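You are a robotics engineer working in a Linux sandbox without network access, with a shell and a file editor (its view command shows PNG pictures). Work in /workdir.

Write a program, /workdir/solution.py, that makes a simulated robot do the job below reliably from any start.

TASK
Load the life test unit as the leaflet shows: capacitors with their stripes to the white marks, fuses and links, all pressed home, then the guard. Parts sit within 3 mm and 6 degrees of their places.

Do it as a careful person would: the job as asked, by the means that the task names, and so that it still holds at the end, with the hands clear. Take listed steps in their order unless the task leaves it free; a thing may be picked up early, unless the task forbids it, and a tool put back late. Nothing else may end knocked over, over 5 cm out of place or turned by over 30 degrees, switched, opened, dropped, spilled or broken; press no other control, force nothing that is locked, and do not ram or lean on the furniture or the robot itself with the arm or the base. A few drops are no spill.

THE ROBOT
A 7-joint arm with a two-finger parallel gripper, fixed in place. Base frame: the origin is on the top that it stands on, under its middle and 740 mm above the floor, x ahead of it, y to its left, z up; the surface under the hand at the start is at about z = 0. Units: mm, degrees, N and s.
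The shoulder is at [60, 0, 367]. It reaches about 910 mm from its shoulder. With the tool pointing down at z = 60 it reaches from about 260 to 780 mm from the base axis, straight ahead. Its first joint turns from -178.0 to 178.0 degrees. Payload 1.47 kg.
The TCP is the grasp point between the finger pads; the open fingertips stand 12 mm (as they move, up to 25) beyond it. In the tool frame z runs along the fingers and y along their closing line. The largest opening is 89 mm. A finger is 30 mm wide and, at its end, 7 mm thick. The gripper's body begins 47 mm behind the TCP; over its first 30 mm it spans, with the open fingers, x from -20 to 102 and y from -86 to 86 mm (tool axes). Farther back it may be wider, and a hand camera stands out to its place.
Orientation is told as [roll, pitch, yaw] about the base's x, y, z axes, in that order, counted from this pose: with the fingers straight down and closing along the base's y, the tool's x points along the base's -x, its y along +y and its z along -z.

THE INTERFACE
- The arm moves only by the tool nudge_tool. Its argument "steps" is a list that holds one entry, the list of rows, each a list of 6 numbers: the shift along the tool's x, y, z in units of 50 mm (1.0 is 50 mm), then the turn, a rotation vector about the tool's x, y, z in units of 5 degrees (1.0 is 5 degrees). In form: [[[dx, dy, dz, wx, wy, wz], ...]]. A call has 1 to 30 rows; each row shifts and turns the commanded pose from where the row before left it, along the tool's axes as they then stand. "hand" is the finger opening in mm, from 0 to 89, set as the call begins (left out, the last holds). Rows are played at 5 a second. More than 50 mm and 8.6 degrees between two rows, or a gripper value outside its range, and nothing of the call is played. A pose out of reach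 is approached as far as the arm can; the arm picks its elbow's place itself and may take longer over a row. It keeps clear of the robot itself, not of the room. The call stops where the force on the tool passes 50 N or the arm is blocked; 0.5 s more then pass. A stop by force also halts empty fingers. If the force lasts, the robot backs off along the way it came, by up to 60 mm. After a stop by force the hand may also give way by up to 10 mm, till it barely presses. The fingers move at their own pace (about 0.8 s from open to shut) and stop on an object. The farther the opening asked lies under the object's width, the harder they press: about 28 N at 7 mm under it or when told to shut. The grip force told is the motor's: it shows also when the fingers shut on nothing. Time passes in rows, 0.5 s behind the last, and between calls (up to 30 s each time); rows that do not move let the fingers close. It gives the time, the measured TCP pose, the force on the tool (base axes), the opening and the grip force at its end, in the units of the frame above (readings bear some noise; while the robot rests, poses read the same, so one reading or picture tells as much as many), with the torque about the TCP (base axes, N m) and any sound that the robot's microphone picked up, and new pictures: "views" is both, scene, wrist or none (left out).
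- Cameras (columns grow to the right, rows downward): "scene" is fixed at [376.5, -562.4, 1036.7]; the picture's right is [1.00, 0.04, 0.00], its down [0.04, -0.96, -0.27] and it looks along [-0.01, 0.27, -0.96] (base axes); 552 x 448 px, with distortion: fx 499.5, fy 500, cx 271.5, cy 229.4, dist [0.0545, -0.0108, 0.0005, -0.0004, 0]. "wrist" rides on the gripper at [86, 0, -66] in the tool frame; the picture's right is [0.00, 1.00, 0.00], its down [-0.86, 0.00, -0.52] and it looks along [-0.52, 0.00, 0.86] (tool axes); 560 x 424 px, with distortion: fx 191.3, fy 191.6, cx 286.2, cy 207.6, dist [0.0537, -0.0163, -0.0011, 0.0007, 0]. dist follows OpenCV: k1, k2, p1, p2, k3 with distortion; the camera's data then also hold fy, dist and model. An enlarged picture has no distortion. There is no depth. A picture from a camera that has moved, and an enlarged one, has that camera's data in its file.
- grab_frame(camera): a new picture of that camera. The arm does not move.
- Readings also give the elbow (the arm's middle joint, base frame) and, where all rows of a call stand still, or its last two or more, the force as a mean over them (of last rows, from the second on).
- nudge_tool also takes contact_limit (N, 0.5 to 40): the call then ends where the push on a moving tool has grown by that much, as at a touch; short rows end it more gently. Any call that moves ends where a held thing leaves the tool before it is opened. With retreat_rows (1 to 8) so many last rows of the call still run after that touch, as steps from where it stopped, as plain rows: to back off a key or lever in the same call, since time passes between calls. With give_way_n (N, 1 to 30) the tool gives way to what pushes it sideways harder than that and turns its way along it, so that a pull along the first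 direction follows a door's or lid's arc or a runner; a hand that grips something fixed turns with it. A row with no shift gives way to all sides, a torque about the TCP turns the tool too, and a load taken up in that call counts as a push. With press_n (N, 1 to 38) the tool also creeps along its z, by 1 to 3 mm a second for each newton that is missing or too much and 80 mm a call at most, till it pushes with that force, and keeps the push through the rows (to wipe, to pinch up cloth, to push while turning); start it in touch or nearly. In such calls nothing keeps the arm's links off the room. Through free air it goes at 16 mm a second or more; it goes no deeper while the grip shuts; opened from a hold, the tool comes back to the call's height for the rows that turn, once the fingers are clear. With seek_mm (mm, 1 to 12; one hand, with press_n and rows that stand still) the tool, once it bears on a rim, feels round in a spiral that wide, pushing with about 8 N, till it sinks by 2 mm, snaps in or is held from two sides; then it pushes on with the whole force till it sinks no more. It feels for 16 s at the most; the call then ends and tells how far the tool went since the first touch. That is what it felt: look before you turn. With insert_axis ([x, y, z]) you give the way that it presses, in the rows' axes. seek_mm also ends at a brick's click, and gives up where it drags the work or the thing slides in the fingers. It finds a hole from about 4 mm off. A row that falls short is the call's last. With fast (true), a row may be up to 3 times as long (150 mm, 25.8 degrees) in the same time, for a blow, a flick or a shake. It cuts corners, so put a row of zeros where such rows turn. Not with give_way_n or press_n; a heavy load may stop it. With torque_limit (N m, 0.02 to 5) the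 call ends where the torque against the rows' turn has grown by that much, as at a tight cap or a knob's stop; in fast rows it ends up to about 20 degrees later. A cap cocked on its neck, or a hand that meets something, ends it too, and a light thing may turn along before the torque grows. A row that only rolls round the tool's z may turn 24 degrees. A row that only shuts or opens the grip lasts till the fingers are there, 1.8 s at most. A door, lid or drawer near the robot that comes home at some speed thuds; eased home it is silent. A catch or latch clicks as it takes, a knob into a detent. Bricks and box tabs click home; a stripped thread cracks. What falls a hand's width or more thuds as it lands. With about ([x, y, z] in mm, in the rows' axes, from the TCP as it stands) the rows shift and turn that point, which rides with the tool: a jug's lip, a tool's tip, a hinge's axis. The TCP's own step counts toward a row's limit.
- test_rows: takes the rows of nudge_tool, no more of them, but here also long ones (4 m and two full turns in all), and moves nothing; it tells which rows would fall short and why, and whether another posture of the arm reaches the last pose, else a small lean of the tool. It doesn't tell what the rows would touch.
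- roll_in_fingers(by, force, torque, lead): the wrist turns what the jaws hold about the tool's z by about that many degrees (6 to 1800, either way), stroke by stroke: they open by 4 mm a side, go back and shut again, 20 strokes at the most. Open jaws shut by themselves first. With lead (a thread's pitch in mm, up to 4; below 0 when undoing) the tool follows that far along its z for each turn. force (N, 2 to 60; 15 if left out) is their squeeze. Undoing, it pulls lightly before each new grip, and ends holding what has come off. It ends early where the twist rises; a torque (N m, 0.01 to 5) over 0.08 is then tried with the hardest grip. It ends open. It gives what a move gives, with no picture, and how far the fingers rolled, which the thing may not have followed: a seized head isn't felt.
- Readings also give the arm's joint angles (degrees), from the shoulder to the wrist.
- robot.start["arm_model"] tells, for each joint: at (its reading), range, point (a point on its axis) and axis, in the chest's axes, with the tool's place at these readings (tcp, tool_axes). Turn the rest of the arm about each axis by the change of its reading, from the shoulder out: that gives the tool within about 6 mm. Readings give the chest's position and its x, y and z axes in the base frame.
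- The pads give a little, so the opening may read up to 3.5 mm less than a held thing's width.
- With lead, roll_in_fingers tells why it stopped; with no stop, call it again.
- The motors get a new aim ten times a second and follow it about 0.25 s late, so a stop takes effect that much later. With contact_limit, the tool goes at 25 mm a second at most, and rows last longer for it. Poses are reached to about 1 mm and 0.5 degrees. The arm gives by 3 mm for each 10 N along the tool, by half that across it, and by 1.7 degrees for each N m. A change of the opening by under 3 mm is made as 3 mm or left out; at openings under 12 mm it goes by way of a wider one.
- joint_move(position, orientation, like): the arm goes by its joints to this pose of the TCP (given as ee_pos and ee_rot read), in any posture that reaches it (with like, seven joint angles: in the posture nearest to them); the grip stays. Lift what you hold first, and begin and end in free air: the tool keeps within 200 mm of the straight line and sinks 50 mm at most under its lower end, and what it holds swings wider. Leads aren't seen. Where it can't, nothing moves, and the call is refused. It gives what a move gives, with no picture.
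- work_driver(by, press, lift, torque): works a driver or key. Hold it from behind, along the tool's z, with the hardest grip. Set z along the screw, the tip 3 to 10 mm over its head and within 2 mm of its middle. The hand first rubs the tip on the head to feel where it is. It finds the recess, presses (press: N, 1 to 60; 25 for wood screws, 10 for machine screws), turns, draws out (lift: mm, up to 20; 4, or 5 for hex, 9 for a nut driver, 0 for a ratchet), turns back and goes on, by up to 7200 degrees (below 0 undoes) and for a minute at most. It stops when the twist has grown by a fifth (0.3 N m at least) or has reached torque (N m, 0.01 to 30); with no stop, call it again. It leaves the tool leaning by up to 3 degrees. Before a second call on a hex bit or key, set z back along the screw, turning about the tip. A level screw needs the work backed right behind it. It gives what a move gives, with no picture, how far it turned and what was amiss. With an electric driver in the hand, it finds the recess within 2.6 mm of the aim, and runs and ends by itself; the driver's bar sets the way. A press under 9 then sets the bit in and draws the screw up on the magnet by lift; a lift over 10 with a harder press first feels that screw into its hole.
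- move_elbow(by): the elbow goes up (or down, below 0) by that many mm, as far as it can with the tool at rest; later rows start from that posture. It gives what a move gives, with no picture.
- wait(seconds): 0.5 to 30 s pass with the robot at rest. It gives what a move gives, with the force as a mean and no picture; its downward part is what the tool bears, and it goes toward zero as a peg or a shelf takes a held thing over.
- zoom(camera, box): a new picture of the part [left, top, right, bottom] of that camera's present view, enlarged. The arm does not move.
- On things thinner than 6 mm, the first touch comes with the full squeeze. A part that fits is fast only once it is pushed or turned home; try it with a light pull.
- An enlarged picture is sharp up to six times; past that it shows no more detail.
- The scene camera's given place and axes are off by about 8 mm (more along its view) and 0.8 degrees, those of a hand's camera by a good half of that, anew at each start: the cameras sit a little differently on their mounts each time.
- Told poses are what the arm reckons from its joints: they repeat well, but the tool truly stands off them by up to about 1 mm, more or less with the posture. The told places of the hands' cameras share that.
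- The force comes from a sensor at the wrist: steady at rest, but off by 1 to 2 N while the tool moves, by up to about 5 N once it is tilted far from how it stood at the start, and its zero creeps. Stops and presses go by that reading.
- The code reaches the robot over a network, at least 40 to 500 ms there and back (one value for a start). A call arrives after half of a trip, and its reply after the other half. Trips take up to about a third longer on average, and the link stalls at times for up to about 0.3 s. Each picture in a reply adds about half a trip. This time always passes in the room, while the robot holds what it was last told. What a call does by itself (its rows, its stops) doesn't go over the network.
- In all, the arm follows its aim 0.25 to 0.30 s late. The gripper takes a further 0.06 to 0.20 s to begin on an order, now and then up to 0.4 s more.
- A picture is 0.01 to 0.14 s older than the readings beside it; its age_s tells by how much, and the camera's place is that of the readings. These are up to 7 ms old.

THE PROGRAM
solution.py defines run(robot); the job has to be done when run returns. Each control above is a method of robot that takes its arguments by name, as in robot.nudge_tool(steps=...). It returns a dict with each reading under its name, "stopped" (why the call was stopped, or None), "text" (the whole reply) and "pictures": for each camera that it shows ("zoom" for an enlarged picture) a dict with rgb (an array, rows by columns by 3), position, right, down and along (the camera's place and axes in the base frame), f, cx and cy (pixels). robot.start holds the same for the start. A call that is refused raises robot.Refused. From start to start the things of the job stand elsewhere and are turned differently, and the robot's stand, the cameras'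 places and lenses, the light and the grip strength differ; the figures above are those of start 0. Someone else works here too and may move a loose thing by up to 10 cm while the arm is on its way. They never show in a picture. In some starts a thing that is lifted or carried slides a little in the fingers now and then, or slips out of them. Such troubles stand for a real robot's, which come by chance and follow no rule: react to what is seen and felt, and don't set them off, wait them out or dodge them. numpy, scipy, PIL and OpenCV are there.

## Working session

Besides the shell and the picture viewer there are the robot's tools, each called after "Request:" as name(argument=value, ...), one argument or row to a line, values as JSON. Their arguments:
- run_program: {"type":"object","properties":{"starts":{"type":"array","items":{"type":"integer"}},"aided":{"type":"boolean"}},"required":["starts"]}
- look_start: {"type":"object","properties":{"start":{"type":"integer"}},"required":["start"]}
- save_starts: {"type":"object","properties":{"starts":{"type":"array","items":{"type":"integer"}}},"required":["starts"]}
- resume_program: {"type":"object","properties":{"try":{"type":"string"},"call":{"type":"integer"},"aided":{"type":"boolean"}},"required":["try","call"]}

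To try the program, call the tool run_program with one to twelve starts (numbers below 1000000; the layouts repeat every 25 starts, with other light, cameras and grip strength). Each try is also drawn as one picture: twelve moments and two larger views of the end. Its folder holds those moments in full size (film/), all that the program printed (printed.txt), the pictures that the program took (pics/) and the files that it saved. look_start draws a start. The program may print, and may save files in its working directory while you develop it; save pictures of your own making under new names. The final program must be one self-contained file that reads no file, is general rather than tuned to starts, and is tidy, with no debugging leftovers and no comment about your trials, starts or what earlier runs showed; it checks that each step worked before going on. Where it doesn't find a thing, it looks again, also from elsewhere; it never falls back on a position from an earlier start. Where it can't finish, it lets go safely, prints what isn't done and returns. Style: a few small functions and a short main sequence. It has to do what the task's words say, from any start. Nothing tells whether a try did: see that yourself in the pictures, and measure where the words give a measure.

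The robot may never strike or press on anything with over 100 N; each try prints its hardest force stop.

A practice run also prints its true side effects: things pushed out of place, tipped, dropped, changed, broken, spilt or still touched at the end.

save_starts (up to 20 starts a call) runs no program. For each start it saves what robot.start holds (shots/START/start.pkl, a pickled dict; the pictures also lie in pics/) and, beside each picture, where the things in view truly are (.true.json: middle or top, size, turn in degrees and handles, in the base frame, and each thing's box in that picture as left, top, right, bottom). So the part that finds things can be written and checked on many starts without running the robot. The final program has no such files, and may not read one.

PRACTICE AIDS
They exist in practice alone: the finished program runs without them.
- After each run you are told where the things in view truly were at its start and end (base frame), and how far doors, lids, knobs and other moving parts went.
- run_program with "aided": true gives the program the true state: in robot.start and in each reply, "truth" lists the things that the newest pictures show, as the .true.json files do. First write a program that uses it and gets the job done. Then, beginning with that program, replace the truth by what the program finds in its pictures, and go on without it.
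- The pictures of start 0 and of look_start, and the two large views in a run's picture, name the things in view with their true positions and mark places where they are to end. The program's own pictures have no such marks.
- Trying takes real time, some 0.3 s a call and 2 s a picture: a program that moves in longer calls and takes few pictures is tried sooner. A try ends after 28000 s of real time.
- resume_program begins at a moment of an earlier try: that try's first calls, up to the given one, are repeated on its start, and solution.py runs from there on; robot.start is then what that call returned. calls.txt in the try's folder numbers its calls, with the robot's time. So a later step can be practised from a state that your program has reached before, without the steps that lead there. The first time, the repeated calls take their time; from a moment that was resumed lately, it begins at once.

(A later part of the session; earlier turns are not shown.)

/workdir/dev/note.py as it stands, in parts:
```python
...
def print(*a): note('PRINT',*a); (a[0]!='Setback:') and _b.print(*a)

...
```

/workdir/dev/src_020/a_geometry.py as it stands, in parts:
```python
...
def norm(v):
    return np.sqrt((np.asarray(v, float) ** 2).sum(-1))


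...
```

```bash
cd /workdir; grep -v "  push\|  ease\|settle\|before press\|find_unit\|posture differs" runs/026_start123/log.txt | sed -n '/===== 4/,$p' | cut -c1-215 | awk '{$2="";$3="";print}' | head -135
```

```text
t839   ===== 4 call 446
t839   MOVE socket4 blue capacitor [175.43 -49.23 25.32] False True 4.43 30.00 15.00 0.00 [ 185.9 -234.1 25.5 -46. -100.6 103.7] 30 40
t847   [055] hover blue capacitor at [175.7 -49.5 25.3] z[ 0.05 -1. -0.01] sup 0.97 col 0.79 mar 0 0.33 0.35 | err [ 1.5 -0.5 -1.7] tilt 90 yaw -177/-177
t853   down False [ 0.08 -0.34 0.09] [0.2, 0.4, 0.1]
t854   grip 29.50 30 28.20 [0.0, 0.6, 0.1]
t860   [056] held blue capacitor at [199.6 -47.7 64.1] z[ 0.05 -1. -0.01] sup 0.9 col 0.77 mar 0 [-0.8 0.3 -0.7 -0.5 -0.4 -3.8] | err [ 0.4 0.3 -1.9] tilt 90 yaw -177/-177
t865   [057] held blue capacitor at [ 187. -234.4 70.7] z[-0.7 -0.71 0.02] sup 0.91 col 0.64 mar 0 [-0.6 -0.1 -0.4 0.3 -0.5 -3.9] | err [ 0.1 -0.3 -1.4] tilt 89 yaw 135/135
t872   sink [ 0.59 -0.92 0.23] True [-0.2, -0.3, 0.3]
t885   [058] measure blue capacitor at [ 190.1 -237.7 24.7] z[-0.7 -0.71 0.01] sup [0.91 0.93] col [0.75 0.77] mar 410 | err [ 1.2 -0.6 -2.4] tilt 90 yaw 135/135
t885   MOVE socket4 blue capacitor [ 190.1 -237.73 24.66] False True 3.36 29.66 60.00 0.87 [ 334.1 -113.5 38.5 0. 0. 165.1] 30 40
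t894   [059] hover blue capacitor at [ 190.3 -237.4 24.6] z[-0.7 -0.71 -0.01] sup 0.96 col 0.67 mar 0 0.38 0.87 | err [ 1.4 -0.3 -2.4] tilt 90 yaw 135/135
t900   down False [-0.39 -0.53 -0.66] [-0.2, 0.1, 0.3]
t901   grip 29.50 30 27.40 [-0.1, 0.2, 1.0]
t906   [060] held blue capacitor at [ 189.8 -238.1 70. ] z[-0.7 -0.72 -0. ] sup 0.93 col 0.75 mar 0 [-0.8 -0.5 0.3 -0.4 -0.6 -0.2] | err [ 0.9 0.1 -2. ] tilt 90 yaw 136/136
t912   refused joint_move was refused: it found no way there; nothing moved [-18. 13. -9. 146. 78. -6. 9.] [ 41. 29. -15. 137. 131. -64. -18.] [ 381.7 -284.5 138.4 -93.1 145.1 -35.6] [335.1 -96
t919   [061] held blue capacitor at [ 334.2 -115.6 82.2] z[0.01 0.13 0.99] sup 0.82 col 0.58 mar 0 [-1.5 0.8 -2. 6.8 0.9 -0.5] | err [ 1.2 -2.9 -2.8] tilt 0 yaw 165/165
t930   peck 1.50 [-0.15 0.73 3.8 ] True [ 0.2 -0.3 0.7 0.02 0.02 -0.03]
t932   peck 3.50 [-0.05 0.23 3.8 ] True [ 0.3 -0.4 0.7 0.01 0.02 -0.03]
t951   peck 1.50 [ 0.64 -0.62 3.86] True [ 0.3 -0.5 0.6 0. 0.03 -0.04]
t953   peck 3.50 [ 0.65 -0.52 3.86] True [ 0.6 -0.3 0.7 0.04 0.04 -0.05]
t972   peck 1.50 [-1.52 0.35 3.77] True [ 0.3 0. 0.8 -0.02 0.01 -0.03]
t974   peck 3.50 [-1.52 0.58 3.74] True [ 0.5 0.2 1. 0.01 0.02 -0.04]
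t995   peck 1.50 [ 1.53 2.81 -0.04] True [ 0.4 -0.1 1.1 0.02 0.03 -0.05]
t996   sink [ 1.53 2.91 -0.04] True [0.1, 0.7, 1.2]
t1001   MOVE socket4 blue capacitor [ 335.59 -110.61 38.48] True True 1.44 0.44 0.19 -0.00 [ 398.1 -297.1 54.5 -0.1 -0.2 -44.6] 30 40
t1021   [062] hover blue capacitor at [ 335.1 -111.1 38.5] z[0.02 0.01 1. ] sup 0.24 col 0.06 mar 0 0.72 5.53 | err [ 1. -41.1 8.5] tilt 90 yaw 171/170
t1034   [063] measure blue capacitor at [332.8 -80.8 24.8] z[-0.08 -0.98 -0.17] sup [0.29 0.44] col [0.51 0.64] mar 260 | err [-1. -7.8 -1.7] tilt 90 yaw 171/9
t1041   [064] measure blue capacitor at [335. -67.1 25.1] z[0.15 0.99 0. ] sup [0.85 0.87 0.9 ] col [0.47 0.74 0.56] mar 26 | err [ 0.6 -0.1 -1.9] tilt 90 yaw 171/-9
t1055   [065] measure blue capacitor at [335. -67.2 25.3] z[0.15 0.99 0. ] sup [0.88 0.92 0.9 0.87] col [0.49 0.72 0.49 0.61] mar 182 | err [ 0.6 -0.2 -1.7] tilt 90 yaw 171/171
t1055   MOVE socket4 blue capacitor [335.01 -67.19 25.32] False True 3.00 29.90 60.00 0.87 [ 334.1 -113.5 38.5 0. 0. 75.1] 30 40
t1064   [066] hover blue capacitor at [335. -67. 25.1] z[ 0.15 0.99 -0. ] sup 0.93 col 0.67 mar 0 0.34 0.51 | err [ 0.6 0.1 -1.9] tilt 90 yaw 171/172
t1070   down False [ 0.18 -0.77 -0.08] [0.1, 0.2, 0.5]
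t1072   grip 30.10 30 27.90 [0.4, 0.0, 0.7]
t1077   [067] held blue capacitor at [335.3 -65.4 69.6] z[ 0.14 0.99 -0. ] sup 0.91 col 0.69 mar 0 [ 0.1 -0.7 1.1 -0.3 0.4 0.2] | err [ 0.9 0.6 -1.4] tilt 90 yaw 172/172
t1077   refused joint_move was refused: it found no way there; nothing moved [ 1. 9. 1. 157. -58. 35. -25.] [ -85. 30. 16. 134. -133. -65. 21.] [336.2 -57. 87.6 119.3 102.8 -31.8] [ 323.
t1077   refused joint_move was refused: it found no way there; nothing moved [ 1. 9. 1. 157. -58. 35. -25.] [-42. 19. 8. 146. -96. -15. -2.] [336.2 -57. 87.6 119.3 102.8 -31.8] [437.2 -74.9 10
t1088   [068] held blue capacitor at [ 333.7 -114.3 83.1] z[ 0. -0. 1.] sup 0.84 col 0.65 mar 0 [-1.1 0.1 -0.5 -0.3 0.4 11.9] | err [ 0.7 0.7 -0.9] tilt 0 yaw 92/87
t1100   peck 1.50 [0.27 0.28 0.86] True [-0.1 0.1 0.6 0.03 -0.05 -0.03]
t1101   sink [0.29 0.26 0.86] True [0.2, 0.0, 0.8]
t1106   MOVE socket4 blue capacitor [ 334.35 -113.26 39.38] True True 1.26 0.21 0.19 0.00 [ 398. -296.7 54.5 -0.1 -0.2 -44.6] 30 40
t1126   [069] hover blue capacitor at [ 333.8 -114. 39.1] z[0.01 0.01 1. ] sup 0.84 col 0.62 mar 0 0.99 5.02 | err [ 0.8 -0.1 -0.9] tilt 0 yaw 80/80
t1131   down False [ 0.49 -0.54 0.54] [0.0, 0.1, 0.0]
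t1133   grip 30.10 30 27.90 [-0.1, 0.0, 0.3]
t1139   [070] held blue capacitor at [ 333.8 -114.4 82.6] z[-0.01 -0. 1. ] sup 0.89 col 0.58 mar 0 [-0.4 -0.6 -1.4 -0.3 -0.6 10.6] | err [ 0.8 -0.4 -2.4] tilt 0 yaw 80/85
t1146   [071] held blue capacitor at [ 399.3 -297. 119.8] z[-0.01 0. 1. ] sup 0.91 col 0.86 mar 0 [ 1.1 0.3 -0.2 0. -0.2 0.7] | err [ 1.3 -0. -2.2] tilt 1 yaw -50/-44
t1146   [072] sight socket4 2 [ 0.04 -0.32] 0.89
t1158   peck 1.50 [ 0.04 -0.06 8.63] True [0.2 0.1 0.4 0.02 0.06 0.01]
t1160   peck 3.50 [-0.06 -0.06 8.53] True [0.3 0.1 0.5 0. 0.05 0.01]
t1165   sink [ 0.4 -0.91 5.33] True [-0.3, -1.3, 1.1]
t1178   touch [ 0.36 -0.29 8.82] [-0.2, 0.5, 1.0]
t1203   [074] home blue capacitor at [ 398.2 -296.8 54.6] z[0. 0.01 1. ] sup 0.87 col 0.84 mar 0 True 1.52 [ 0.3 -0.3 0.1 -0.7 -0.2 -0.6] | err [ 1.2 -0.8 -1.4] tilt 0 yaw -45/-45
t1203   ===== 5 call 640
t1203   MOVE socket5 brown capacitor [ 476.02 -137.97 23.14] False True 1.28 0.62 0.00 -0.00 [ 433.1 -113.3 23. -47.8 -85.9 -70.4] 25 35
t1214   [075] hover brown capacitor at [ 476.4 -138.2 23.1] z[-0.76 -0.65 -0.01] sup 0.97 col 0.88 mar 0 0.44 0.26 | err [ 1.7 -0.3 -1.9] tilt 90 yaw -50/-52
t1220   down False [0.4 0.07 1.07] [0.1, 0.1, 0.4]
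t1221   grip 24.80 25 28.40 [0.2, 0.1, 0.0]
t1226   [076] held brown capacitor at [ 477.1 -138.2 68.3] z[-0.76 -0.65 -0.02] sup 0.85 col 0.57 mar 0 [-0.1 -0.3 -0.6 -0. -0.5 0.3] | err [ 1.4 0.8 -1.7] tilt 90 yaw -50/-53
t1232   [077] held brown capacitor at [ 433.9 -113.7 68.3] z[-0.27 0.96 -0. ] sup 0.87 col 0.58 mar 0 [-0.2 0.4 -0.6 0.3 -0.5 -0.2] | err [ 1.7 -0.6 -1.7] tilt 89 yaw -162/-165
t1239   sink [ 0.2 -0.34 0.48] True [-0.1, 0.0, 0.9]
t1252   [078] measure brown capacitor at [ 433.6 -113.3 22.5] z[-0.27 0.96 -0.01] sup [0.91 0.91] col [0.87 0.79] mar 141 | err [ 1.4 -0.2 -2.5] tilt 90 yaw -165/-165
t1252   MOVE socket5 brown capacitor [ 433.58 -113.3 22.51] False True 3.06 45.38 45.00 -0.71 [ 334.1 -113.5 34.5 0. 0. -44.9] 25 35
t1268   [079] hover brown capacitor at [ 433.2 -113.8 22.5] z[-0.27 0.96 -0.01] sup 0.97 col 0.79 mar 0 0.58 0.21 | err [ 1.1 -0.7 -2.5] tilt 90 yaw -165/-165
t1274   down False [0.68 0.1 0.95] [0.1, 0.1, 0.0]
t1275   grip 24.80 25 28.20 [-0.1, 0.1, 0.3]
t1281   [080] held brown capacitor at [ 433.5 -113.3 66.6] z[-0.27 0.96 -0.01] sup 1.0 col 0.64 mar 0 [-0.5 0.4 0.1 0.1 -0.1 -2.8] | err [ 1.3 -0.2 -2.4] tilt 90 yaw -165/-166
t1284   refused joint_move was refused: it found no way there; nothing moved [ 27. 20. -8. 133. 119. -51. -37.] [ -1. 13. -10. 111. 31. -3. -27.] [429.8 -99.5 228.3 115.9 -87.4 48.4] [ 729.5 -164.4
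t1286   refused joint_move was refused: it found no way there; nothing moved [ 14. 17. -10. 122. 76. -27. -33.] [ -1. 13. -10. 111. 31. -3. -27.] [ 649.1 -129.7 330.7 141.1 -62.5 80.8] [ 729.5 -
t1299   [081] held brown capacitor at [ 333.5 -113.6 78.4] z[-0.01 0.01 1. ] sup 1.0 col 0.52 mar 0 [-0.6 0.4 -2.2 -0.1 -1.1 11.3] | err [-2.4 1.3 -2.6] tilt 1 yaw -41/-31
t1304   PRINT Setback: the hand met something: stopped in row 1: the force on the tool changed by as much as was asked; the commanded pose now lies on the row's line, as far along as the tool got
t1304   SETBACK the hand met something: stopped in row 1: the force on the tool changed by as much as was asked; the commanded pose now lies on the row's line, as far along as the tool got
t1340   sink [2.64 1.16 1.33] False [-0.1, 0.3, -0.3]
t1398   [082] measure brown capacitor at [ 441.6 -109.1 22.5] z[-0.29 0.96 -0. ] sup [0.75 0.98] col [0.9 0.87] mar 384 | err [ 1.5 0.1 -1.5] tilt 90 yaw 17/17
t1398   stock []
t1398   MOVE socket5 brown capacitor [ 441.64 -109.05 22.5 ] False True 3.59 45.06 45.00 -0.71 [ 334. -114.9 34.5 0. 0. -15. ] 25 35
t1408   [083] hover brown capacitor at [ 441.3 -109.5 22.5] z[-0.29 0.96 0. ] sup 0.95 col 0.83 mar 0 0.60 0.41 | err [ 1.1 -0.4 -1.5] tilt 90 yaw 17/17
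t1413   down False [0.41 0.65 0.27] [-0.2, 0.3, 0.3]
t1415   grip 24.50 25 27.90 [-0.1, 0.3, 0.6]
t1420   [084] held brown capacitor at [ 442. -109. 66.4] z[-0.29 0.96 -0. ] sup 0.9 col 0.72 mar 0 [-0.2 0.8 0.3 0. -0.2 -8.5] | err [ 0.8 0.1 -2.6] tilt 90 yaw 16/22
t1423   refused joint_move was refused: it found no way there; nothing moved [ 27. 20. -8. 132. 119. -50. -38.] [ 12. 24. -26. 89. 89. 31. -16.] [438. -94.2 227.3 117.4 -86.5 48.6] [ 800.8 -73.
t1434   [085] held brown capacitor at [ 336.3 -114.5 79.2] z[-0. 0. 1.] sup 0.92 col 0.5 mar 0 [ 1.8 0.5 -0.6 -0. -0.1 0.9] | err [ 0.3 0.5 -1.8] tilt 0 yaw -5/-14
t1445   peck 1.50 [0.18 0.15 5.49] True [ 0.2 0. -0.2 0.02 0.04 0.01]
t1448   peck 3.50 [0.35 0.46 0.43] True [-0.1 0.1 0.4 0. 0.02 0.01]
t1450   sink [0.35 0.46 0.43] True [-0.5, 0.2, 0.6]
t1454   MOVE socket5 brown capacitor [ 334.35 -114.42 34.95] True True 1.36 0.09 0.19 0.00 [ 439.7 -337.8 50.7 -0.1 -0.2 -44.6] 25 35
t1467   [086] hover brown capacitor at [ 337.3 -115.2 34.8] z[ 0.01 -0. 1. ] sup 0.8 col 0.92 mar 0 3.06 9.98 | err [ 1.3 -0.1 -1.2] tilt 0 yaw -6/-5
t1478   [087] measure brown capacitor at [ 336.8 -115.2 33.9] z[-0. 0. 1.] sup [0.91 0.96] col [0.96 0.89] mar 770 | err [ 0.8 -0.2 -2.1] tilt 0 yaw -6/-6
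t1478   MOVE socket5 brown capacitor [ 336.85 -115.16 33.9 ] True True 1.19 0.08 0.19 0.00 [ 439.5 -337.5 50.7 -0.1 -0.2 -44.7] 25 35
t1494   [088] hover brown capacitor at [ 336.7 -114.9 33.9] z[-0.01 0. 1. ] sup 0.98 col 0.86 mar 0 0.27 2.45 | err [ 0.7 0.1 -2.1] tilt 0 yaw -6/-4
t1499   down False [ 0.32 -0.3 0.66] [-0.6, 0.2, 0.4]
t1501   grip 24.80 25 27.90 [-0.9, 0.3, 0.5]
t1506   [089] held brown capacitor at [ 336.6 -115. 78.3] z[-0. -0.01 1. ] sup 0.88 col 0.75 mar 0 [ 0.4 -0.1 0.2 0.6 -0.1 2.3] | err [ 0.6 0. -1.7] tilt 1 yaw -6/-4
t1513   [090] held brown capacitor at [ 440.5 -336.7 116. ] z[-0. 0.01 1. ] sup 0.88 col 0.72 mar 0 [ 0.2 0.1 0.5 0.6 -0.2 2.1] | err [ 0.5 -0.7 -2. ] tilt 1 yaw -46/-44
t1513   [091] sight socket5 2 [-0.75 -0.65] 0.89
t1526   peck 1.50 [ 0.21 -0.24 7.91] True [-0.2 0.2 0.2 -0.05 -0.03 0. ]
t1530   sink [ 0.49 -0.28 2.71] False [-3.3, 4.5, 12.5]
t1544   touch [-0.18 -0.36 4.74] [-0.6, 0.3, 0.3]
t1562   [093] home brown capacitor at [ 439.4 -337.6 50.7] z[-0. 0. 1.] sup 0.89 col 0.65 mar 0 True 1.34 [ 0.1 -0.5 -0.1 0.1 0.1 -0.2] | err [ 1.4 -0.6 -1.3] tilt 0 yaw -45/-45
t1562   ===== 6 call 820
t1562   MOVE socket6 yellow fuse [ 563.8 -462.96 33.59] True True 1.93 22.48 22.32 -0.38 [ 319.2 -294.1 56.5 -0.2 0.1 135.4] 8.80 18.80
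t1577   [094] hover yellow fuse at [ 564.1 -463.5 33.5] z[ 0. -0.01 1. ] sup 0.77 col 0.78 mar 0 0.62 0.84 | err [ 1.1 -0.5 -1.1] tilt 0 yaw -45/-44
t1583   down False [-0.3 -0.05 0.57] [-0.5, 0.4, 0.2]
t1585   grip 8.80 8.80 27.90 [-0.7, 0.5, 0.1]
t1590   [095] held yellow fuse at [ 563.7 -463.4 78.4] z[-0. -0.01 1. ] sup 0.68 col 0.61 mar 0 [-0.6 -0.2 0.2 0.6 0.2 0.1] | err [ 0.7 -0.3 -1.2] tilt 0 yaw -44/-44
t1598   [096] held yellow fuse at [ 330.2 -305.9 118.1] z[-0.01 -0.01 1. ] sup 0.82 col 0.65 mar 0 [-1. -0.5 -0.2 -0.2 0.1 0.6] | err [ 0.3 0.1 -1.5] tilt 0 yaw 136/136
t1598   [097] sight socket6 1 [-0.67 0.62] 0.70
t1610   peck 1.50 [-0.18 -0.24 5.03] True [-0.2 -0.2 0. -0.01 -0.02 -0.02]
t1612   peck 3.50 [-0.22 -0.48 4.43] True [-0.1 -0.1 0.1 0.02 0.03 0.03]
t1623   sink [-0.21 0.31 0.8 ] False [-2.4, 1.5, 9.4]
t1637   touch [-0.09 -0.39 7.97] [-0.3, 0.0, 0.4]
t1658   [099] home yellow fuse at [ 319.3 -293.6 50.8] z[0.01 0.01 1. ] sup 0.79 col 0.95 mar 0 True 1.57 [-0.3 0.5 0. -0.8 -0.1 -0.1] | err [ 1.3 0.3 -1.8] tilt 0 yaw 135/-45
t1658   ===== 7 call 873
t1658   MOVE socket7 red fuse [ 450.21 -521.9 15.09] False True 6.38 8.07 7.50 0.13 [ 539. -221. 14.9 41.8 -100.9 -100.9] 28.80 38.80
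t1667   [100] hover red fuse at [ 450.6 -521.8 15. ] z[-0.88 0.47 -0.01] sup 0.91 col 0.97 mar 0 0.36 0.34 | err [ 1.5 -0.4 -1.9] tilt 90 yaw -118/-118
t1673   down False [-0.03 -0.44 0.38] [-0.9, 0.0, -0.2]
t1674   grip 28.80 28.80 27.80 [-0.7, 0.0, 0.0]
t1680   [101] held red fuse at [ 450.7 -521.5 60.1] z[-0.88 0.47 -0.01] sup 0.88 col 0.69 mar 0 [ 0.2 0.3 -0.2 -0. 0. -0.2] | err [ 1.6 -0.1 -0.8] tilt 90 yaw -118/-118
t1686   [102] held red fuse at [ 539.1 -220.8 59.2] z[-0.71 0.71 -0.03] sup 0.97 col 0.99 mar 0 [ 0.4 -0.8 0.4 1.5 0.1 0. ] | err [ 1.1 0.3 -1.7] tilt 90 yaw -135/-135
t1692   sink [ 1.51 -1.26 -0.29] True [0.0, 0.4, -0.1]
t1705   [103] measure red fuse at [ 541.5 -222.3 14.3] z[-0.71 0.71 -0. ] sup [0.91 1. ] col [0.94 0.99] mar 786 | err [ 1.5 0.7 -2.7] tilt 90 yaw -135/-135
t1705   MOVE socket7 red fuse [ 541.49 -222.35 14.26] True True 6.28 37.67 52.46 -0.79 [ 360.4 -334.9 56.7 -0.2 0.1 135.4] 28.80 38.80
t1718   [104] hover red fuse at [ 541.8 -223. 14.2] z[-0.71 0.71 0.01] sup 1.0 col 0.99 mar 0 0.75 0.66 | err [ 1.7 0. -2.8] tilt 90 yaw -135/-135
t1729   down True [ 0.51 -0.16 -0.15] [-0.2, 0.5, 0.2] PROBE F[ 1.7 0.4 -3.7] r[-11. -6. -6.] up[ 0.61 0.01 -0.79] q[ -0. 47. -12. 134. 26. -33. 12.]
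t1732   grip 29.20 28.80 28.50 [0.1, 0.2, 0.0]
t1737   [105] held red fuse at [ 542.1 -222.5 58.8] z[-0.71 0.71 -0. ] sup 1.0 col 0.79 mar 0 [-0.2 -0.1 0.1 -0.1 -0. 0. ] | err [ 1.1 -0.4 -2.2] tilt 90 yaw -135/-135
t1748   [106] held red fuse at [ 337.7 -358.9 105.7] z[-0. 0. 1.] sup 0.86 col 0.95 mar 0 [ 0.3 1.1 -0.9 -0.1 0.1 -0.1] | err [ 1.7 1.1 -1.9] tilt 0 yaw 135/135
t1748   [107] sight socket7 1 [-0.6 0.74] 0.27
t1759   peck 1.50 [ 0.42 -0.31 6.39] True [ 0. -0.2 0.6 0.01 -0.03 0. ]
t1761   peck 3.50 [ 0.32 -0.51 6.39] True [-0.2 0. 0.3 0.02 -0.05 -0.01]
t1765   peck 1.50 [0.12 0.79 6.49] True [-0.5 -0.4 -0.1 0.08 -0.11 -0.03]
t1767   peck 3.50 [0.02 0.69 6.59] True [-0.6 -0.2 0. 0.06 -0.1 -0.01]
t1772   peck 1.50 [-0.78 -0.41 6.19] True [-0.2 -0.5 0.3 0.04 -0.02 0.03]
t1774   peck 3.50 [-0.78 -0.51 6.19] True [-0.1 -0.4 0.7 0.02 0. 0.03]
t1778   peck 1.50 [ 0.47 -0.31 6.59] True [ 0. -0.5 0.2 0.07 -0.02 0.04]
t1780   peck 3.50 [0.06 0.38 6.35] True [-0.2 -0.3 0.1 0.08 -0.04 0.03]
t1785   peck 1.50 [1.22 0.99 6.39] True [-0.2 0.1 0.4 -0.02 -0.03 -0.04]
```

```bash
cd /workdir; cat > /tmp/x.py <<'E'
import sys; sys.argv=['','021','025','026']; sys.path.insert(0,'/workdir/dev')
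from st import *
n=0
for i,r in enumerate(rows):
    if r['what'] in('held','held2') and r['kind']!='guard':
        n+=1
        tl=np.degrees(np.arccos(np.clip(r['z'][2]/np.linalg.norm(r['z']),-1,1))); dv=r['rest']
        if np.linalg.norm(dv[3:5])>2.5 or abs(tl-r['tilt'])>2.5 or np.linalg.norm(dv[:3])>2.6 or ('cap' not in r['kind'] and abs(dv[5])>2.5): print(r['d'][:3],r['d'][9:],r['n'],r['what'],r['kind'],'sup',r['sup'][0],'dev',dv,'est tilt',round(tl),'true',r['tilt'],'err',r['err'])
print(n)
E
python /tmp/x.py
```

```text
021 1 37 held2 red fuse sup 0.88 dev [-0.5 -2.8 -1.   2.5  0.1 -0.1] est tilt 92 true 92.0 err [ 0.5  0.6 -1.4]
021 12 24 held yellow fuse sup 0.83 dev [  0.3  -3.5  -0.9 -12.9   0.3  -0.4] est tilt 13 true 4.0 err [ 2.   3.2 -2. ]
021 12 25 held2 yellow fuse sup 0.92 dev [-0.  -0.1 -0.3  0.4  0.  -0.3] est tilt 1 true 17.0 err [ 1.4  2.5 -2.8]
021 2 46 held2 orange fuse sup 0.64 dev [ 0.   1.8  0.7 -5.   0.4 -0.4] est tilt 130 true 125.0 err [0.3 0.1 2.8]
021 23 52 held2 orange fuse sup 0.89 dev [ 0.2  0.5  0.6 -2.6 -0.6 -0.5] est tilt 90 true 88.0 err [-0.3 -0.2 -0.4]
021 23 64 held2 orange fuse sup 0.91 dev [-0.3 -0.4  1.   2.5  0.1 -0.2] est tilt 92 true 90.0 err [-0.   0.1 -0.7]
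021 23 67 held orange fuse sup 0.9 dev [ 0.4  0.5  0.5 -2.5 -0.3 -0.4] est tilt 92 true 90.0 err [ 0.2  0.3 -0.9]
021 23 68 held2 orange fuse sup 0.9 dev [ 0.2  0.3  0.5 -2.8 -0.2 -0.4] est tilt 90 true 87.0 err [ 0.2  0.5 -0. ]
021 23 71 held orange fuse sup 0.89 dev [-0.1  0.7  0.6 -2.6 -0.3 -0.4] est tilt 92 true 90.0 err [-0.2  0.1 -0.3]
021 23 72 held2 orange fuse sup 0.93 dev [-0.4  0.7  0.1 -2.7 -0.1 -0.2] est tilt 90 true 87.0 err [-0.5  0.  -0.8]
021 4 38 held2 red fuse sup 1.0 dev [-0.3  1.9 -1.1  3.2 -0.1 -0.8] est tilt 3 true 3.0 err [-0.2  0.6 -1.2]
021 7 36 held red fuse sup 0.95 dev [ 0.4 -1.1 -0.6 -2.9  0.   0. ] est tilt 3 true 0.0 err [ 0.3  0.7 -1. ]
026 101 24 held2 brown capacitor sup 0.85 dev [ 0.1  0.3 -2.4  0.6  3.8 -1.4] est tilt 3 true 3.0 err [-1.4  0.9 -2.2]
026 101 45 held2 brown capacitor sup 0.87 dev [-1.4  0.3 -3.4 -0.   5.1  6.3] est tilt 5 true 4.0 err [-2.9 -1.3 -2. ]
026 101 73 held2 brown capacitor sup 0.91 dev [ 1.5 -1.7 -1.9 -0.3 -0.6 -0.1] est tilt 1 true 0.0 err [-0.6  0.3 -3. ]
026 101 89 held2 yellow fuse sup 0.83 dev [ 0.1  1.  -4.2  2.2 -0.1 -0.2] est tilt 2 true 1.0 err [-0.2  0.6 -1.8]
026 102 33 held2 blue capacitor sup 0.92 dev [-1.2 -0.3 -1.   0.3 -4.5 -0.8] est tilt 5 true 2.0 err [-1.5 -0.6 -1.4]
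026 102 73 held2 yellow fuse sup 0.83 dev [ 0.4  0.3 -0.5  0.4 -0.1 -2.6] est tilt 90 true 90.0 err [ 0.4 -0.9 -0.3]
026 102 95 held orange fuse sup 0.89 dev [-0.8 -1.5 -0.2  8.8 -0.4  0.1] est tilt 99 true 90.0 err [ 0.8  0.9 -1.3]
026 102 96 held2 orange fuse sup 0.87 dev [-0.1 -0.3 -0.5  2.   0.1  0.1] est tilt 2 true 9.0 err [ 1.5  0.7 -1.5]
026 104 93 held yellow fuse sup 0.84 dev [ 2.2 -2.4 -0.3  2.9 -0.  -0. ] est tilt 93 true 94.0 err [-1.2  0.3 -0.6]
026 104 108 held2 red fuse sup 0.86 dev [-0.4 -2.   0.4 -0.9  0.   0.1] est tilt 89 true 85.0 err [-0.3  0.8  0.3]
026 104 112 held2 red fuse sup 1.0 dev [ 0.9  1.7 -2.1  4.  -0.2 -0. ] est tilt 4 true 4.0 err [ 0.2  1.3 -0.7]
026 104 128 held2 link sup 0.68 dev [-0.1  0.3 -2.2  1.2  2.4  0.5] est tilt 1 true 3.0 err [ 0.8  0.1 -2.4]
026 107 16 held blue capacitor sup 0.85 dev [-0.2 -0.8 -0.2  0.4 -0.8 12.3] est tilt 93 true 90.0 err [-0.3 -0.4 -2.4]
026 107 17 held2 blue capacitor sup 0.86 dev [-0.5 -0.1 -1.4  0.3 -0.8 -0. ] est tilt 91 true 87.0 err [ 0.1  0.3 -2.8]
026 107 31 held brown capacitor sup 0.99 dev [-0.3 -0.4 -0.9  1.5  2.6 -0.3] est tilt 93 true 90.0 err [-0.8 -0.7 -1.4]
026 107 32 held2 brown capacitor sup 0.95 dev [-1.6  0.1 -2.2  1.5  2.7 -0.8] est tilt 0 true 3.0 err [ 0.1 -0.2 -0.9]
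026 107 43 held blue capacitor sup 0.93 dev [ 0.2  1.6  0.4  1.4  2.9 13.3] est tilt 104 true 106.0 err [-1.6 -0.6 -0.7]
026 107 82 held2 blue capacitor sup 0.5 dev [-1.3 -0.3 -0.3 -0.3 -0.6  2.2] est tilt 2 true 180.0 err [ 0.4 -1.1 -6.8]
026 107 86 held2 blue capacitor sup 0.58 dev [-1.9 -0.7  0.3 -0.2  0.7 20.3] est tilt 1 true 179.0 err [ 0.2 -0.3 -6.3]
026 107 88 held blue capacitor sup 0.69 dev [ 0.1  0.2 -0.4 -1.3  4.5 -8.4] est tilt 5 true 180.0 err [-0.5 -2.  -6.1]
026 107 89 held2 blue capacitor sup 0.71 dev [-0.6 -0.6  0.6 -0.2 -0.   3.7] est tilt 0 true 175.0 err [-0.2 -3.2 -6.6]
026 107 110 held2 brown capacitor sup 0.93 dev [-0.9  1.  -1.8  2.1  4.2 -3.6] est tilt 5 true 0.0 err [ 2.1 -0.3 -1.4]
026 109 48 held2 brown capacitor sup 0.97 dev [-1.3  1.5 -1.9 -0.   0.8 -2.7] est tilt 1 true 0.0 err [-2.9 -0.7 -1.2]
026 109 107 held2 orange fuse sup 0.89 dev [ 0.2 -0.3 -0.3  0.4  0.1  0.2] est tilt 92 true 89.0 err [-0.4 -0.9 -0.8]
026 112 41 held brown capacitor sup 0.95 dev [-1.6  0.8 -0.2 -1.2 -3.1 -2.8] est tilt 93 true 90.0 err [ 0.9 -0.9 -2.1]
026 112 42 held2 brown capacitor sup 0.91 dev [ 0.5  0.2 -0.6 -0.2 -0.2 -0.3] est tilt 0 true 3.0 err [-0.3  1.4 -2.5]
026 116 18 held2 blue capacitor sup 0.86 dev [-0.3  0.1 -0.9  5.  -0.2  0.2] est tilt 6 true 2.0 err [1.  1.  0.1]
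026 116 23 held brown capacitor sup 0.87 dev [ 0.8 -0.2 -0.8 -0.1 -5.4  0.5] est tilt 94 true 90.0 err [0.2 0.7 0.3]
026 116 24 held2 brown capacitor sup 0.9 dev [ 0.5 -0.3 -0.3 -0.1  0.5  2.9] est tilt 1 true 5.0 err [-1.6 -0.3 -0.4]
026 116 83 held brown capacitor sup 0.89 dev [-0.9  1.  -0.6 -5.4 -3.8 -0.8] est tilt 96 true 90.0 err [ 0.7  1.  -1.9]
026 116 84 held2 brown capacitor sup 0.84 dev [ 0.7 -0.4  0.4  0.   0.1  0.3] est tilt 0 true 6.0 err [ 1.6 -0.8 -1.1]
026 116 103 held2 red fuse sup 1.0 dev [ 0.7 -0.6 -4.  -0.1  0.2 -0. ] est tilt 1 true 5.0 err [ 0.5  0.9 -0.6]
026 116 109 held2 orange fuse sup 1.0 dev [ 0.7 -1.  -3.  -4.1  0.4 -0.1] est tilt 5 true 2.0 err [ 0.5 -0.9 -0.7]
026 116 126 held2 link sup 0.95 dev [-0.2  0.2 -1.8 -3.  -0.  -0. ] est tilt 2 true 1.0 err [ 0.2  0.  -1.2]
026 123 48 held2 brown capacitor sup 0.81 dev [ 0.3 -0.3 -3.6 -5.  -5.2 -0.2] est tilt 8 true 0.0 err [ 0.5  1.8 -3.6]
026 123 61 held2 blue capacitor sup 0.82 dev [-1.5  0.8 -2.   6.8  0.9 -0.5] est tilt 8 true 0.0 err [ 1.2 -2.9 -2.8]
026 123 118 held orange fuse sup 0.88 dev [-0.5 -1.5 -0.4  6.3  0.3 -0. ] est tilt 97 true 90.0 err [ 2.3 -0.5 -2.9]
026 123 119 held2 orange fuse sup 0.84 dev [-0.3  0.7 -0.9  0.   0.3 -0. ] est tilt 1 true 7.0 err [ 1.7  1.3 -2.6]
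541
```

```bash
cd /workdir; grep -v "  push\|settle\|before press\|find_unit\|posture differs" runs/026_start123/log.txt | sed -n '/^t1785/,$p' | cut -c1-200 | awk '{$2="";$3="";print}' | grep -v "ease" | head -95
```

```text
t1785   peck 1.50 [1.22 0.99 6.39] True [-0.2 0.1 0.4 -0.02 -0.03 -0.04]
t1787   peck 3.50 [1.12 0.89 6.39] True [-0.3 0.1 0.7 -0.01 -0.02 -0.02]
t1791   peck 1.50 [-1.78 -0.71 6.49] True [ 0. -0.4 0.2 0.04 -0.01 0.03]
t1793   peck 3.50 [-1.68 -0.81 6.49] True [ 0. 0.1 0.4 0.02 -0.03 0. ]
t1798   peck 1.50 [-0.08 -1.41 6.39] True [-0.1 -0.2 0.1 0.04 -0.06 0. ]
t1800   peck 3.50 [-0.18 -1.51 6.39] True [-0.5 -0.4 0.2 0.06 -0.08 -0.01]
t1804   peck 1.50 [1.54 1.12 5.99] True [-0.1 -0.4 0.2 0.06 -0.04 0.02]
t1806   peck 3.50 [1.54 1.12 5.99] True [ 0. -0.3 0.5 0.06 -0.04 0.03]
t1808   [108] held red fuse at [ 360.6 -334.3 64.6] z[-0.01 0.01 1. ] sup 0.82 col 0.95 mar 0 [-0. 0.7 -0.5 -0.1 0.2 -0. ] | err [ 2.6 1.6 -1. ] tilt 1 yaw 135/135
t1813   peck 1.50 [-1.24 -1.17 6.48] True [ 0. 0. 0. 0.04 -0.04 0. ]
t1815   peck 3.50 [-1.35 -1.28 6.43] True [-0.2 0. 0.3 0.02 -0.03 0. ]
t1819   peck 1.50 [ 1.76 -0.37 6.68] True [ 0.2 -0.2 0.3 0.03 -0.02 0.02]
t1821   peck 3.50 [ 1.24 -0.42 6.63] True [ 0.2 -0.3 0.4 0.06 0.01 0.07]
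t1826   peck 1.50 [1.27 2.34 5.42] True [ 0. -0.1 0.4 0.01 -0.03 0. ]
t1828   peck 3.50 [1.37 2.14 4.62] True [ 0. -0.3 0.6 0.05 -0.06 0.01]
t1847   peck 1.50 [0.88 2.46 5.47] True [ 2.7 0.2 0.2 0.07 -0.13 -0.05]
t1849   peck 3.50 [0.72 2.54 5.62] True [ 3.3 0.3 0.2 0.09 -0.11 -0.02]
t1868   peck 1.50 [0.44 2.25 5.17] True [ 2.7 0.4 0.6 0.04 -0.13 -0.05]
t1870   peck 3.50 [0.53 2.14 4.92] True [ 3. 0.3 0.6 0.06 -0.15 -0.05]
t1888   peck 1.50 [0.47 2.34 5.23] True [ 1.3 0.6 0.5 0.06 -0.06 0.02]
t1890   peck 3.50 [0.59 1.73 4.62] True [ 1.2 0.4 -0.6 0.05 -0.08 -0.01]
t1907   sink [0.87 1.74 1.53] True [1.1, -0.3, 2.2]
t1922   touch [0.75 0.02 7.88] [0.0, 0.2, -0.2]
t1945   [110] home red fuse at [ 359.8 -334.9 51. ] z[0. 0.01 1. ] sup 0.74 col 0.99 mar 0 True 1.38 [-0.8 0.1 0. -0.4 0. -0.2] | err [ 0.8 0. -1.6] tilt 0 yaw 135/-45
t1945   ===== 8 call 1043
t1945   MOVE socket8 orange fuse [ 557. -284.01 15.32] False True 9.39 3.05 0.00 -0.00 [ 539. -221. 14.9 41.8 -100.9 -100.9] 32.00 37.00
t1954   [111] hover orange fuse at [ 557.1 -284.1 15.2] z[-0.69 0.72 -0.03] sup 0.98 col 0.98 mar 0 0.20 1.76 | err [ 2. -0.2 -1.6] tilt 90 yaw -136/-136
t1959   down False [ 0.07 -0.15 0.82] [0.0, 0.3, -0.2]
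t1961   grip 21.60 32.00 27.90 [-0.8, 0.4, 3.0]
t1961   PRINT Setback: the grip is not on the part
t1961   SETBACK the grip is not on the part
t2013   [112] measure guard at [ 647.5 -391. 70.7] z[ 0.01 0. -1. ] sup [0.98 1. ] col [0.98 0.99] mar 107 | err [ 1.3 -0. 47.2] tilt 0 yaw -45/-45
t2013   stock []
t2013   MOVE socket8 orange fuse [ 557.13 -284.14 15.32] False False 8.63 0.00 0.00 0.00 [ 537.7 -220. 15.5 43.4 -103.8 -98.7] 41.00 51.00
t2025   [113] hover orange fuse at [ 561.6 -289.2 15.2] z[-0.69 0.72 -0.04] sup 0.88 col 0.94 mar 0 6.78 0.90 | err [ 1.5 -0.2 -1.5] tilt 90 yaw -136/-136
t2035   [114] measure orange fuse at [ 561.7 -288.9 15.2] z[-0.71 0.71 -0.01] sup [0.83 0.84] col [0.97 0.92] mar 778 | err [ 1.6 0.1 -1.7] tilt 90 yaw -136/-135
t2035   MOVE socket8 orange fuse [ 561.68 -288.94 15.21] False False 8.61 15.00 15.00 -0.26 [ 558.9 -241.2 15.1 42.2 -101.3 -100.5] 23.00 33.00
t2048   [115] hover orange fuse at [ 561.7 -289. 15.1] z[-0.7 0.71 -0.01] sup 0.89 col 0.94 mar 0 0.14 0.94 | err [ 1.6 -0. -1.8] tilt 90 yaw -136/-135
t2058   down True [0.53 0.04 1.49] [-0.6, 0.7, 0.2] PROBE F[-1. 0. -1.] r[ 8. -21. -9.] up[-0.26 -0. -0.97] q[-35. 48. 3. 98. 21. 37. 70.]
t2061   grip 22.00 23.00 27.60 [-0.4, 0.1, -0.1]
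t2077   sink [0.56 0.18 0.45] True [-0.2, -0.2, 0.0]
t2090   [116] measure orange fuse at [ 558.8 -240.8 14.7] z[-0.73 0.69 -0.01] sup [0.97 0.82] col [1. 0.74] mar 797 | err [ 1.9 0.3 -2.2] tilt 90 yaw -134/-133
t2090   MOVE socket8 orange fuse [ 558.81 -240.82 14.73] True True 6.96 60.76 29.96 -0.50 [ 401.4 -376.4 56.8 -0.2 0.1 135.4] 28.80 38.80
t2106   [117] hover orange fuse at [ 559. -241.1 14.7] z[-0.72 0.69 -0.03] sup 0.82 col 0.98 mar 0 0.35 0.77 | err [ 2.1 0. -2.2] tilt 90 yaw -134/-134
t2112   down False [ 0.39 0.04 -0.43] [-0.1, 0.5, -0.1]
t2113   grip 28.80 28.80 28.00 [0.2, 0.7, 0.2]
t2119   [118] held orange fuse at [ 559.2 -240.7 57.5] z[-0.72 0.68 -0.12] sup 0.88 col 0.98 mar 0 [-0.5 -1.5 -0.4 6.3 0.3 -0. ] | err [ 2.3 -0.5 -2.9] tilt 90 yaw -134/-133
t2130   [119] held orange fuse at [ 384.7 -393.7 113. ] z[-0.01 0.01 1. ] sup 0.84 col 0.6 mar 0 [-0.3 0.7 -0.9 0. 0.3 -0. ] | err [ 1.7 1.3 -2.6] tilt 7 yaw 135/135
t2130   [120] sight socket8 1 [-0.39 0.89] 0.49
t2144   peck 1.50 [-0.55 0.17 3.41] True [-0.4 -1.4 0. 0.06 0.03 0.04]
t2146   peck 3.50 [-0.05 -0.13 2.01] True [-0.8 -1.3 0. 0.01 -0.04 -0.03]
t2148   sink [-0.2 -0.22 1.99] True [-1.0, -1.2, 0.1]
t2163   touch [-0.11 0.09 11. ] [-0.2, 0.6, 0.0]
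t2185   [122] home orange fuse at [ 400.9 -376.1 51.1] z[-0. 0. 1.] sup 0.72 col 0.95 mar 0 True 1.20 [-0.6 -0.4 -0. 0.2 -0. -0.1] | err [ 0.9 -0.1 -1.5] tilt 1 yaw 135/-45
t2185   ===== 9 call 1172
t2185   MOVE socket9 link [ 437.39 -489.27 15.58] True True 8.55 30.12 59.96 -0.87 [ 315.9 -339.3 58. -0.1 -0.2 -44.6] 30.00 40.00
t2197   [123] hover link at [ 437.3 -489.6 15.5] z[1. 0.1 0. ] sup 0.91 col 0.99 mar 0 0.34 0.31 | err [ 1.3 -0.2 -2.5] tilt 90 yaw 95/-84
t2203   down False [-0.36 0.26 -0.4 ] [-0.4, 0.1, 0.0]
t2204   grip 30.10 30.00 27.90 [-0.2, -0.2, 1.1]
t2210   [124] held link at [ 436.9 -489.2 60. ] z[ 0.99 0.1 -0. ] sup 0.82 col 0.96 mar 0 [-0.2 0.2 0.3 -0.1 -0. 0.1] | err [ 1. 0.2 -1.9] tilt 90 yaw 95/-84
t2218   [125] held link at [ 290.4 -365.3 102.4] z[-0.01 0.01 1. ] sup 0.84 col 0.9 mar 0 [-0.2 -1.3 -1.3 -0.1 -0.3 0.1] | err [ 1.5 0.6 -1.6] tilt 0 yaw 135/-45
t2218   [126] sight socket9 1 [-0.76 0.86] 0.19
t2229   peck 1.50 [0.4 0.15 6.58] True [ 0.1 0.2 0.4 0.02 -0.01 -0.02]
t2231   peck 3.50 [0.26 0.29 6.58] True [ 0. 0.2 0.5 0.05 -0.02 0. ]
t2235   peck 1.50 [-0.36 -0.7 6.56] True [-0.1 -0.1 0.6 0.04 -0.04 -0.01]
t2237   peck 3.50 [-0.63 -0.57 6.55] True [ 0. -0.4 0.6 0.04 0. 0.04]
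t2242   peck 1.50 [1.21 1.75 4.84] True [ 0.5 0.2 0.2 -0.01 0.02 -0.03]
t2245   peck 3.50 [1.26 1.84 2.69] True [ 0.9 1. 1.4 0.03 -0.01 -0.04]
t2249   sink [0.9 1.66 0.27] True [-0.1, 0.2, 0.5]
t2264   touch [0.14 0.51 7.25] [0.2, 0.4, 0.3]
t2282   [128] home link at [ 315.3 -338.7 51.5] z[0. 0. 1.] sup 1.0 col 0.99 mar 0 True 1.35 [-0.9 0.4 0.1 -0.2 0.1 0.1] | err [ 1.3 -0.7 -1.5] tilt 0 yaw 135/-45
t2282   ===== 10 call 1227
t2282   MOVE socket10 link [ 358.13 -446.65 16.03] True True 10.22 30.20 59.96 -0.87 [ 357. -380.3 58.2 -0.1 -0.2 -44.6] 30.00 35.00
t2294   [129] hover link at [ 358. -447. 16.] z[ 0.4 0.92 -0. ] sup 0.98 col 0.97 mar 0 0.42 0.23 | err [ 0.6 -0.5 -2. ] tilt 90 yaw 156/-23
t2299   down False [-0.6 -0.18 -0.05] [-0.3, 0.3, 0.2]
t2301   grip 30.10 30.00 28.30 [-0.4, 0.5, 0.4]
t2307   [130] held link at [ 359.2 -447.2 60.5] z[ 0.4 0.92 -0.01] sup 0.88 col 0.94 mar 0 [-0.1 0.1 0.5 -0.1 0.2 0. ] | err [ 1.8 -0.7 -1.5] tilt 90 yaw 156/-23
t2315   [131] held link at [ 332. -406.2 102.3] z[-0. 0.01 1. ] sup 0.95 col 0.9 mar 0 [-0.6 -1. -1.2 -0.1 -0.2 -0. ] | err [ 1. -0.3 -1.7] tilt 0 yaw 135/-44
t2315   [132] sight socket10 1 [-0.85 0.84] 0.16
t2326   peck 1.50 [0.48 0.28 5.55] True [ 0.5 0.4 0.7 -0.03 0.03 0. ]
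t2328   peck 3.50 [1.01 0.72 4.95] True [0.8 0.5 0.6 0.02 0. 0.01]
t2333   peck 1.50 [0.6 1.03 4.95] True [ 0.6 0.1 -0.9 0.03 -0.03 0. ]
t2334   peck 3.50 [0.18 0.98 4.65] True [ 2. 1.6 0.7 0.04 -0.08 -0.05]
t2340   sink [-0. 1.16 -0.1 ] True [0.4, 0.3, 1.0]
t2355   touch [-0.16 -0.17 7.17] [-0.5, -0.1, -0.3]
t2373   [134] home link at [ 356.5 -379.9 51.7] z[-0. 0. 1.] sup 1.0 col 0.99 mar 0 True 1.17 [-0.8 0.2 0. -0. 0.1 0.1] | err [ 1.5 0.1 -1.3] tilt 0 yaw 135/-45
t2373   ===== cover call 1279
t2384   [135] measure guard at [ 647.2 -391.2 71.6] z[-0.01 -0.02 -1. ] sup [0.98 0.91] col [0.92 0.99] mar 48 | err [ 1.5 0.3 48.1] tilt 0 yaw -45/135
t2401   PRINT CAP time
t2401   END wall 4852.37
```

```bash
cd /workdir; for p in "101 145" "104 191" "109 111"; do set -- $p; echo "== $1"; sed -n "$(($2-8)),$(($2))p" runs/026_start$1/log.txt | grep "refused\|MOVE\|held" | cut -c1-330| sed 's/joint_move was refused: it found no way there; nothing moved//'; done; echo; grep -c "  refused" runs/026_start*/log.txt | tr '\n' ' '; echo; grep -h " grip " runs/02[156]_start*/log.txt | awk '$6>31 && $6<35' | head -20
```

```text
== 101
t617 c386 cpu93  MOVE socket3 brown capacitor [289.61 -23.29  22.09] False True 11.67 33.48 60.00 0.87 [315.6 155.7  34.5   0.    0.  -90. ] 25 35
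t621 c389 cpu93  refused  [  -0.   13.    4.  122.   -1.   45. -146.] [-118.   32.   85.  167.  114.   -0.   18.] [ 549.7   27.2  204.9  -46.7 -173.7    0.1] [289.  -42.2  89.8 -13.7 149.5  24.7]
t624 c391 cpu93  refused  [-58.  23.  43. 144.  58.  23. -64.] [-118.   32.   85.  167.  114.   -0.   18.] [ 459.5  -23.1  100.9 -146.5   10.2  -18.1] [289.  -42.2  89.8 -13.7 149.5  24.7]
t626 c393 cpu93  refused  [-86.  26.  62. 156.  88.  13. -24.] [-118.   32.   85.  167.  114.   -0.   18.] [385.4 -50.3  85.4 -99.7 101.7   1. ] [289.  -42.2  89.8 -13.7 149.5  24.7]
t626 c394 cpu93  refused  [-86.  26.  62. 156.  88.  13. -24.] [-102.   29.   73.  161.  101.    7.   -3.] [385.4 -50.3  85.4 -99.7 101.7   1. ] [338.  -51.8  84.  -59.9 132.1  13.1]
t626 c394 cpu93  PRINT Setback: 
t626 c394 cpu93  SETBACK 
== 104
t794 c506 cpu112  MOVE socket4 blue capacitor [345.47   3.81  26.15] False True 5.47 60.27 30.00 -0.50 [315.  155.5  39.6   0.    0.   30. ] 30 40
t800 c509 cpu112  refused  [ -62.   10.   28.  160.   45.   47. -104.] [-125.   20.   79.  167.   67.   44. -162.] [ 282.6  -19.    98.  -133.4  -32.8  -15.1] [ 334.1  -11.4  146.5 -122.5  -60.9  -71.1]
t802 c511 cpu112  refused  [ -91.   14.   51.  163.   57.   46. -134.] [-125.   20.   79.  167.   67.   44. -162.] [ 299.9   -0.9  110.7 -125.4  -45.7  -41.6] [ 334.1  -11.4  146.5 -122.5  -60.9  -71.1]
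t803 c513 cpu112  refused  [-106.   16.   63.  165.   63.   46. -149.] [-125.   20.   79.  167.   67.   44. -162.] [ 315.8   -0.9  125.9 -123.3  -52.9  -55.9] [ 334.1  -11.4  146.5 -122.5  -60.9  -71.1]
t803 c514 cpu112  refused  [-106.   16.   63.  165.   63.   46. -149.] [-116.   18.   71.  166.   65.   45. -155.] [ 315.8   -0.9  125.9 -123.3  -52.9  -55.9] [ 324.6   -4.5  135.2 -122.6  -56.7  -63.4]
t803 c514 cpu112  PRINT Setback: 
t803 c514 cpu112  SETBACK 
== 109
t425 c300 cpu76  MOVE socket2 blue capacitor [255.03  34.6   26.06] False True 11.10 47.14 45.00 -0.71 [ 332.6 -113.2   39.4    0.     0.    44.9] 30 40
t434 c305 cpu77  refused  [-104.   36.   89.  156.   41.   51.  108.] [-118.   53.   81.  161.   76.   13.  133.] [355.9 140.4 233.2 -34.9 134.3  92.7] [410.9 -11.5 160.4  85.5 115.1  89.2]
t436 c307 cpu77  refused  [-110.   42.   84.  158.   60.   33.  119.] [-118.   53.   81.  161.   76.   13.  133.] [419.4  65.4 212.4  25.9 131.2  91.9] [410.9 -11.5 160.4  85.5 115.1  89.2]
t438 c309 cpu77  refused  [-114.   46.   82.  160.   70.   25.  125.] [-118.   53.   81.  161.   76.   13.  133.] [423.9  22.9 188.3  56.2 125.   90.6] [410.9 -11.5 160.4  85.5 115.1  89.2]
t438 c310 cpu77  refused  [-114.   46.   82.  160.   70.   25.  125.] [-116.   49.   81.  160.   73.   19.  129.] [423.9  22.9 188.3  56.2 125.   90.6] [419.6   3.9 174.8  70.9 120.4  90. ]
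t438 c310 cpu77  PRINT Setback: 
t438 c310 cpu77  SETBACK 

runs/026_start100/log.txt:6 runs/026_start101/log.txt:12 runs/026_start102/log.txt:5 runs/026_start104/log.txt:13 runs/026_start107/log.txt:4 runs/026_start109/log.txt:12 runs/026_start112/log.txt:6 runs/026_start116/log.txt:1 runs/026_start121/log.txt:8 runs/026_start123/log.txt:7 
t197 c122 cpu53  grip 31.90 32.00 27.70 [0.2, 0.0, 0.2]
t412 c266 cpu83  grip 31.90 32.00 28.20 [0.1, -0.2, -0.2]
t947 c589 cpu121  grip 31.90 32.00 28.00 [0.4, -0.1, 0.1]
t1163 c811 cpu151  grip 31.90 32.00 28.10 [0.8, -0.4, -0.4]
t1558 c980 cpu170  grip 34.00 34.00 28.10 [0.6, 0.7, 0.4]
t1961 c1051 cpu171  grip 21.60 32.00 27.90 [-0.8, 0.4, 3.0]
```

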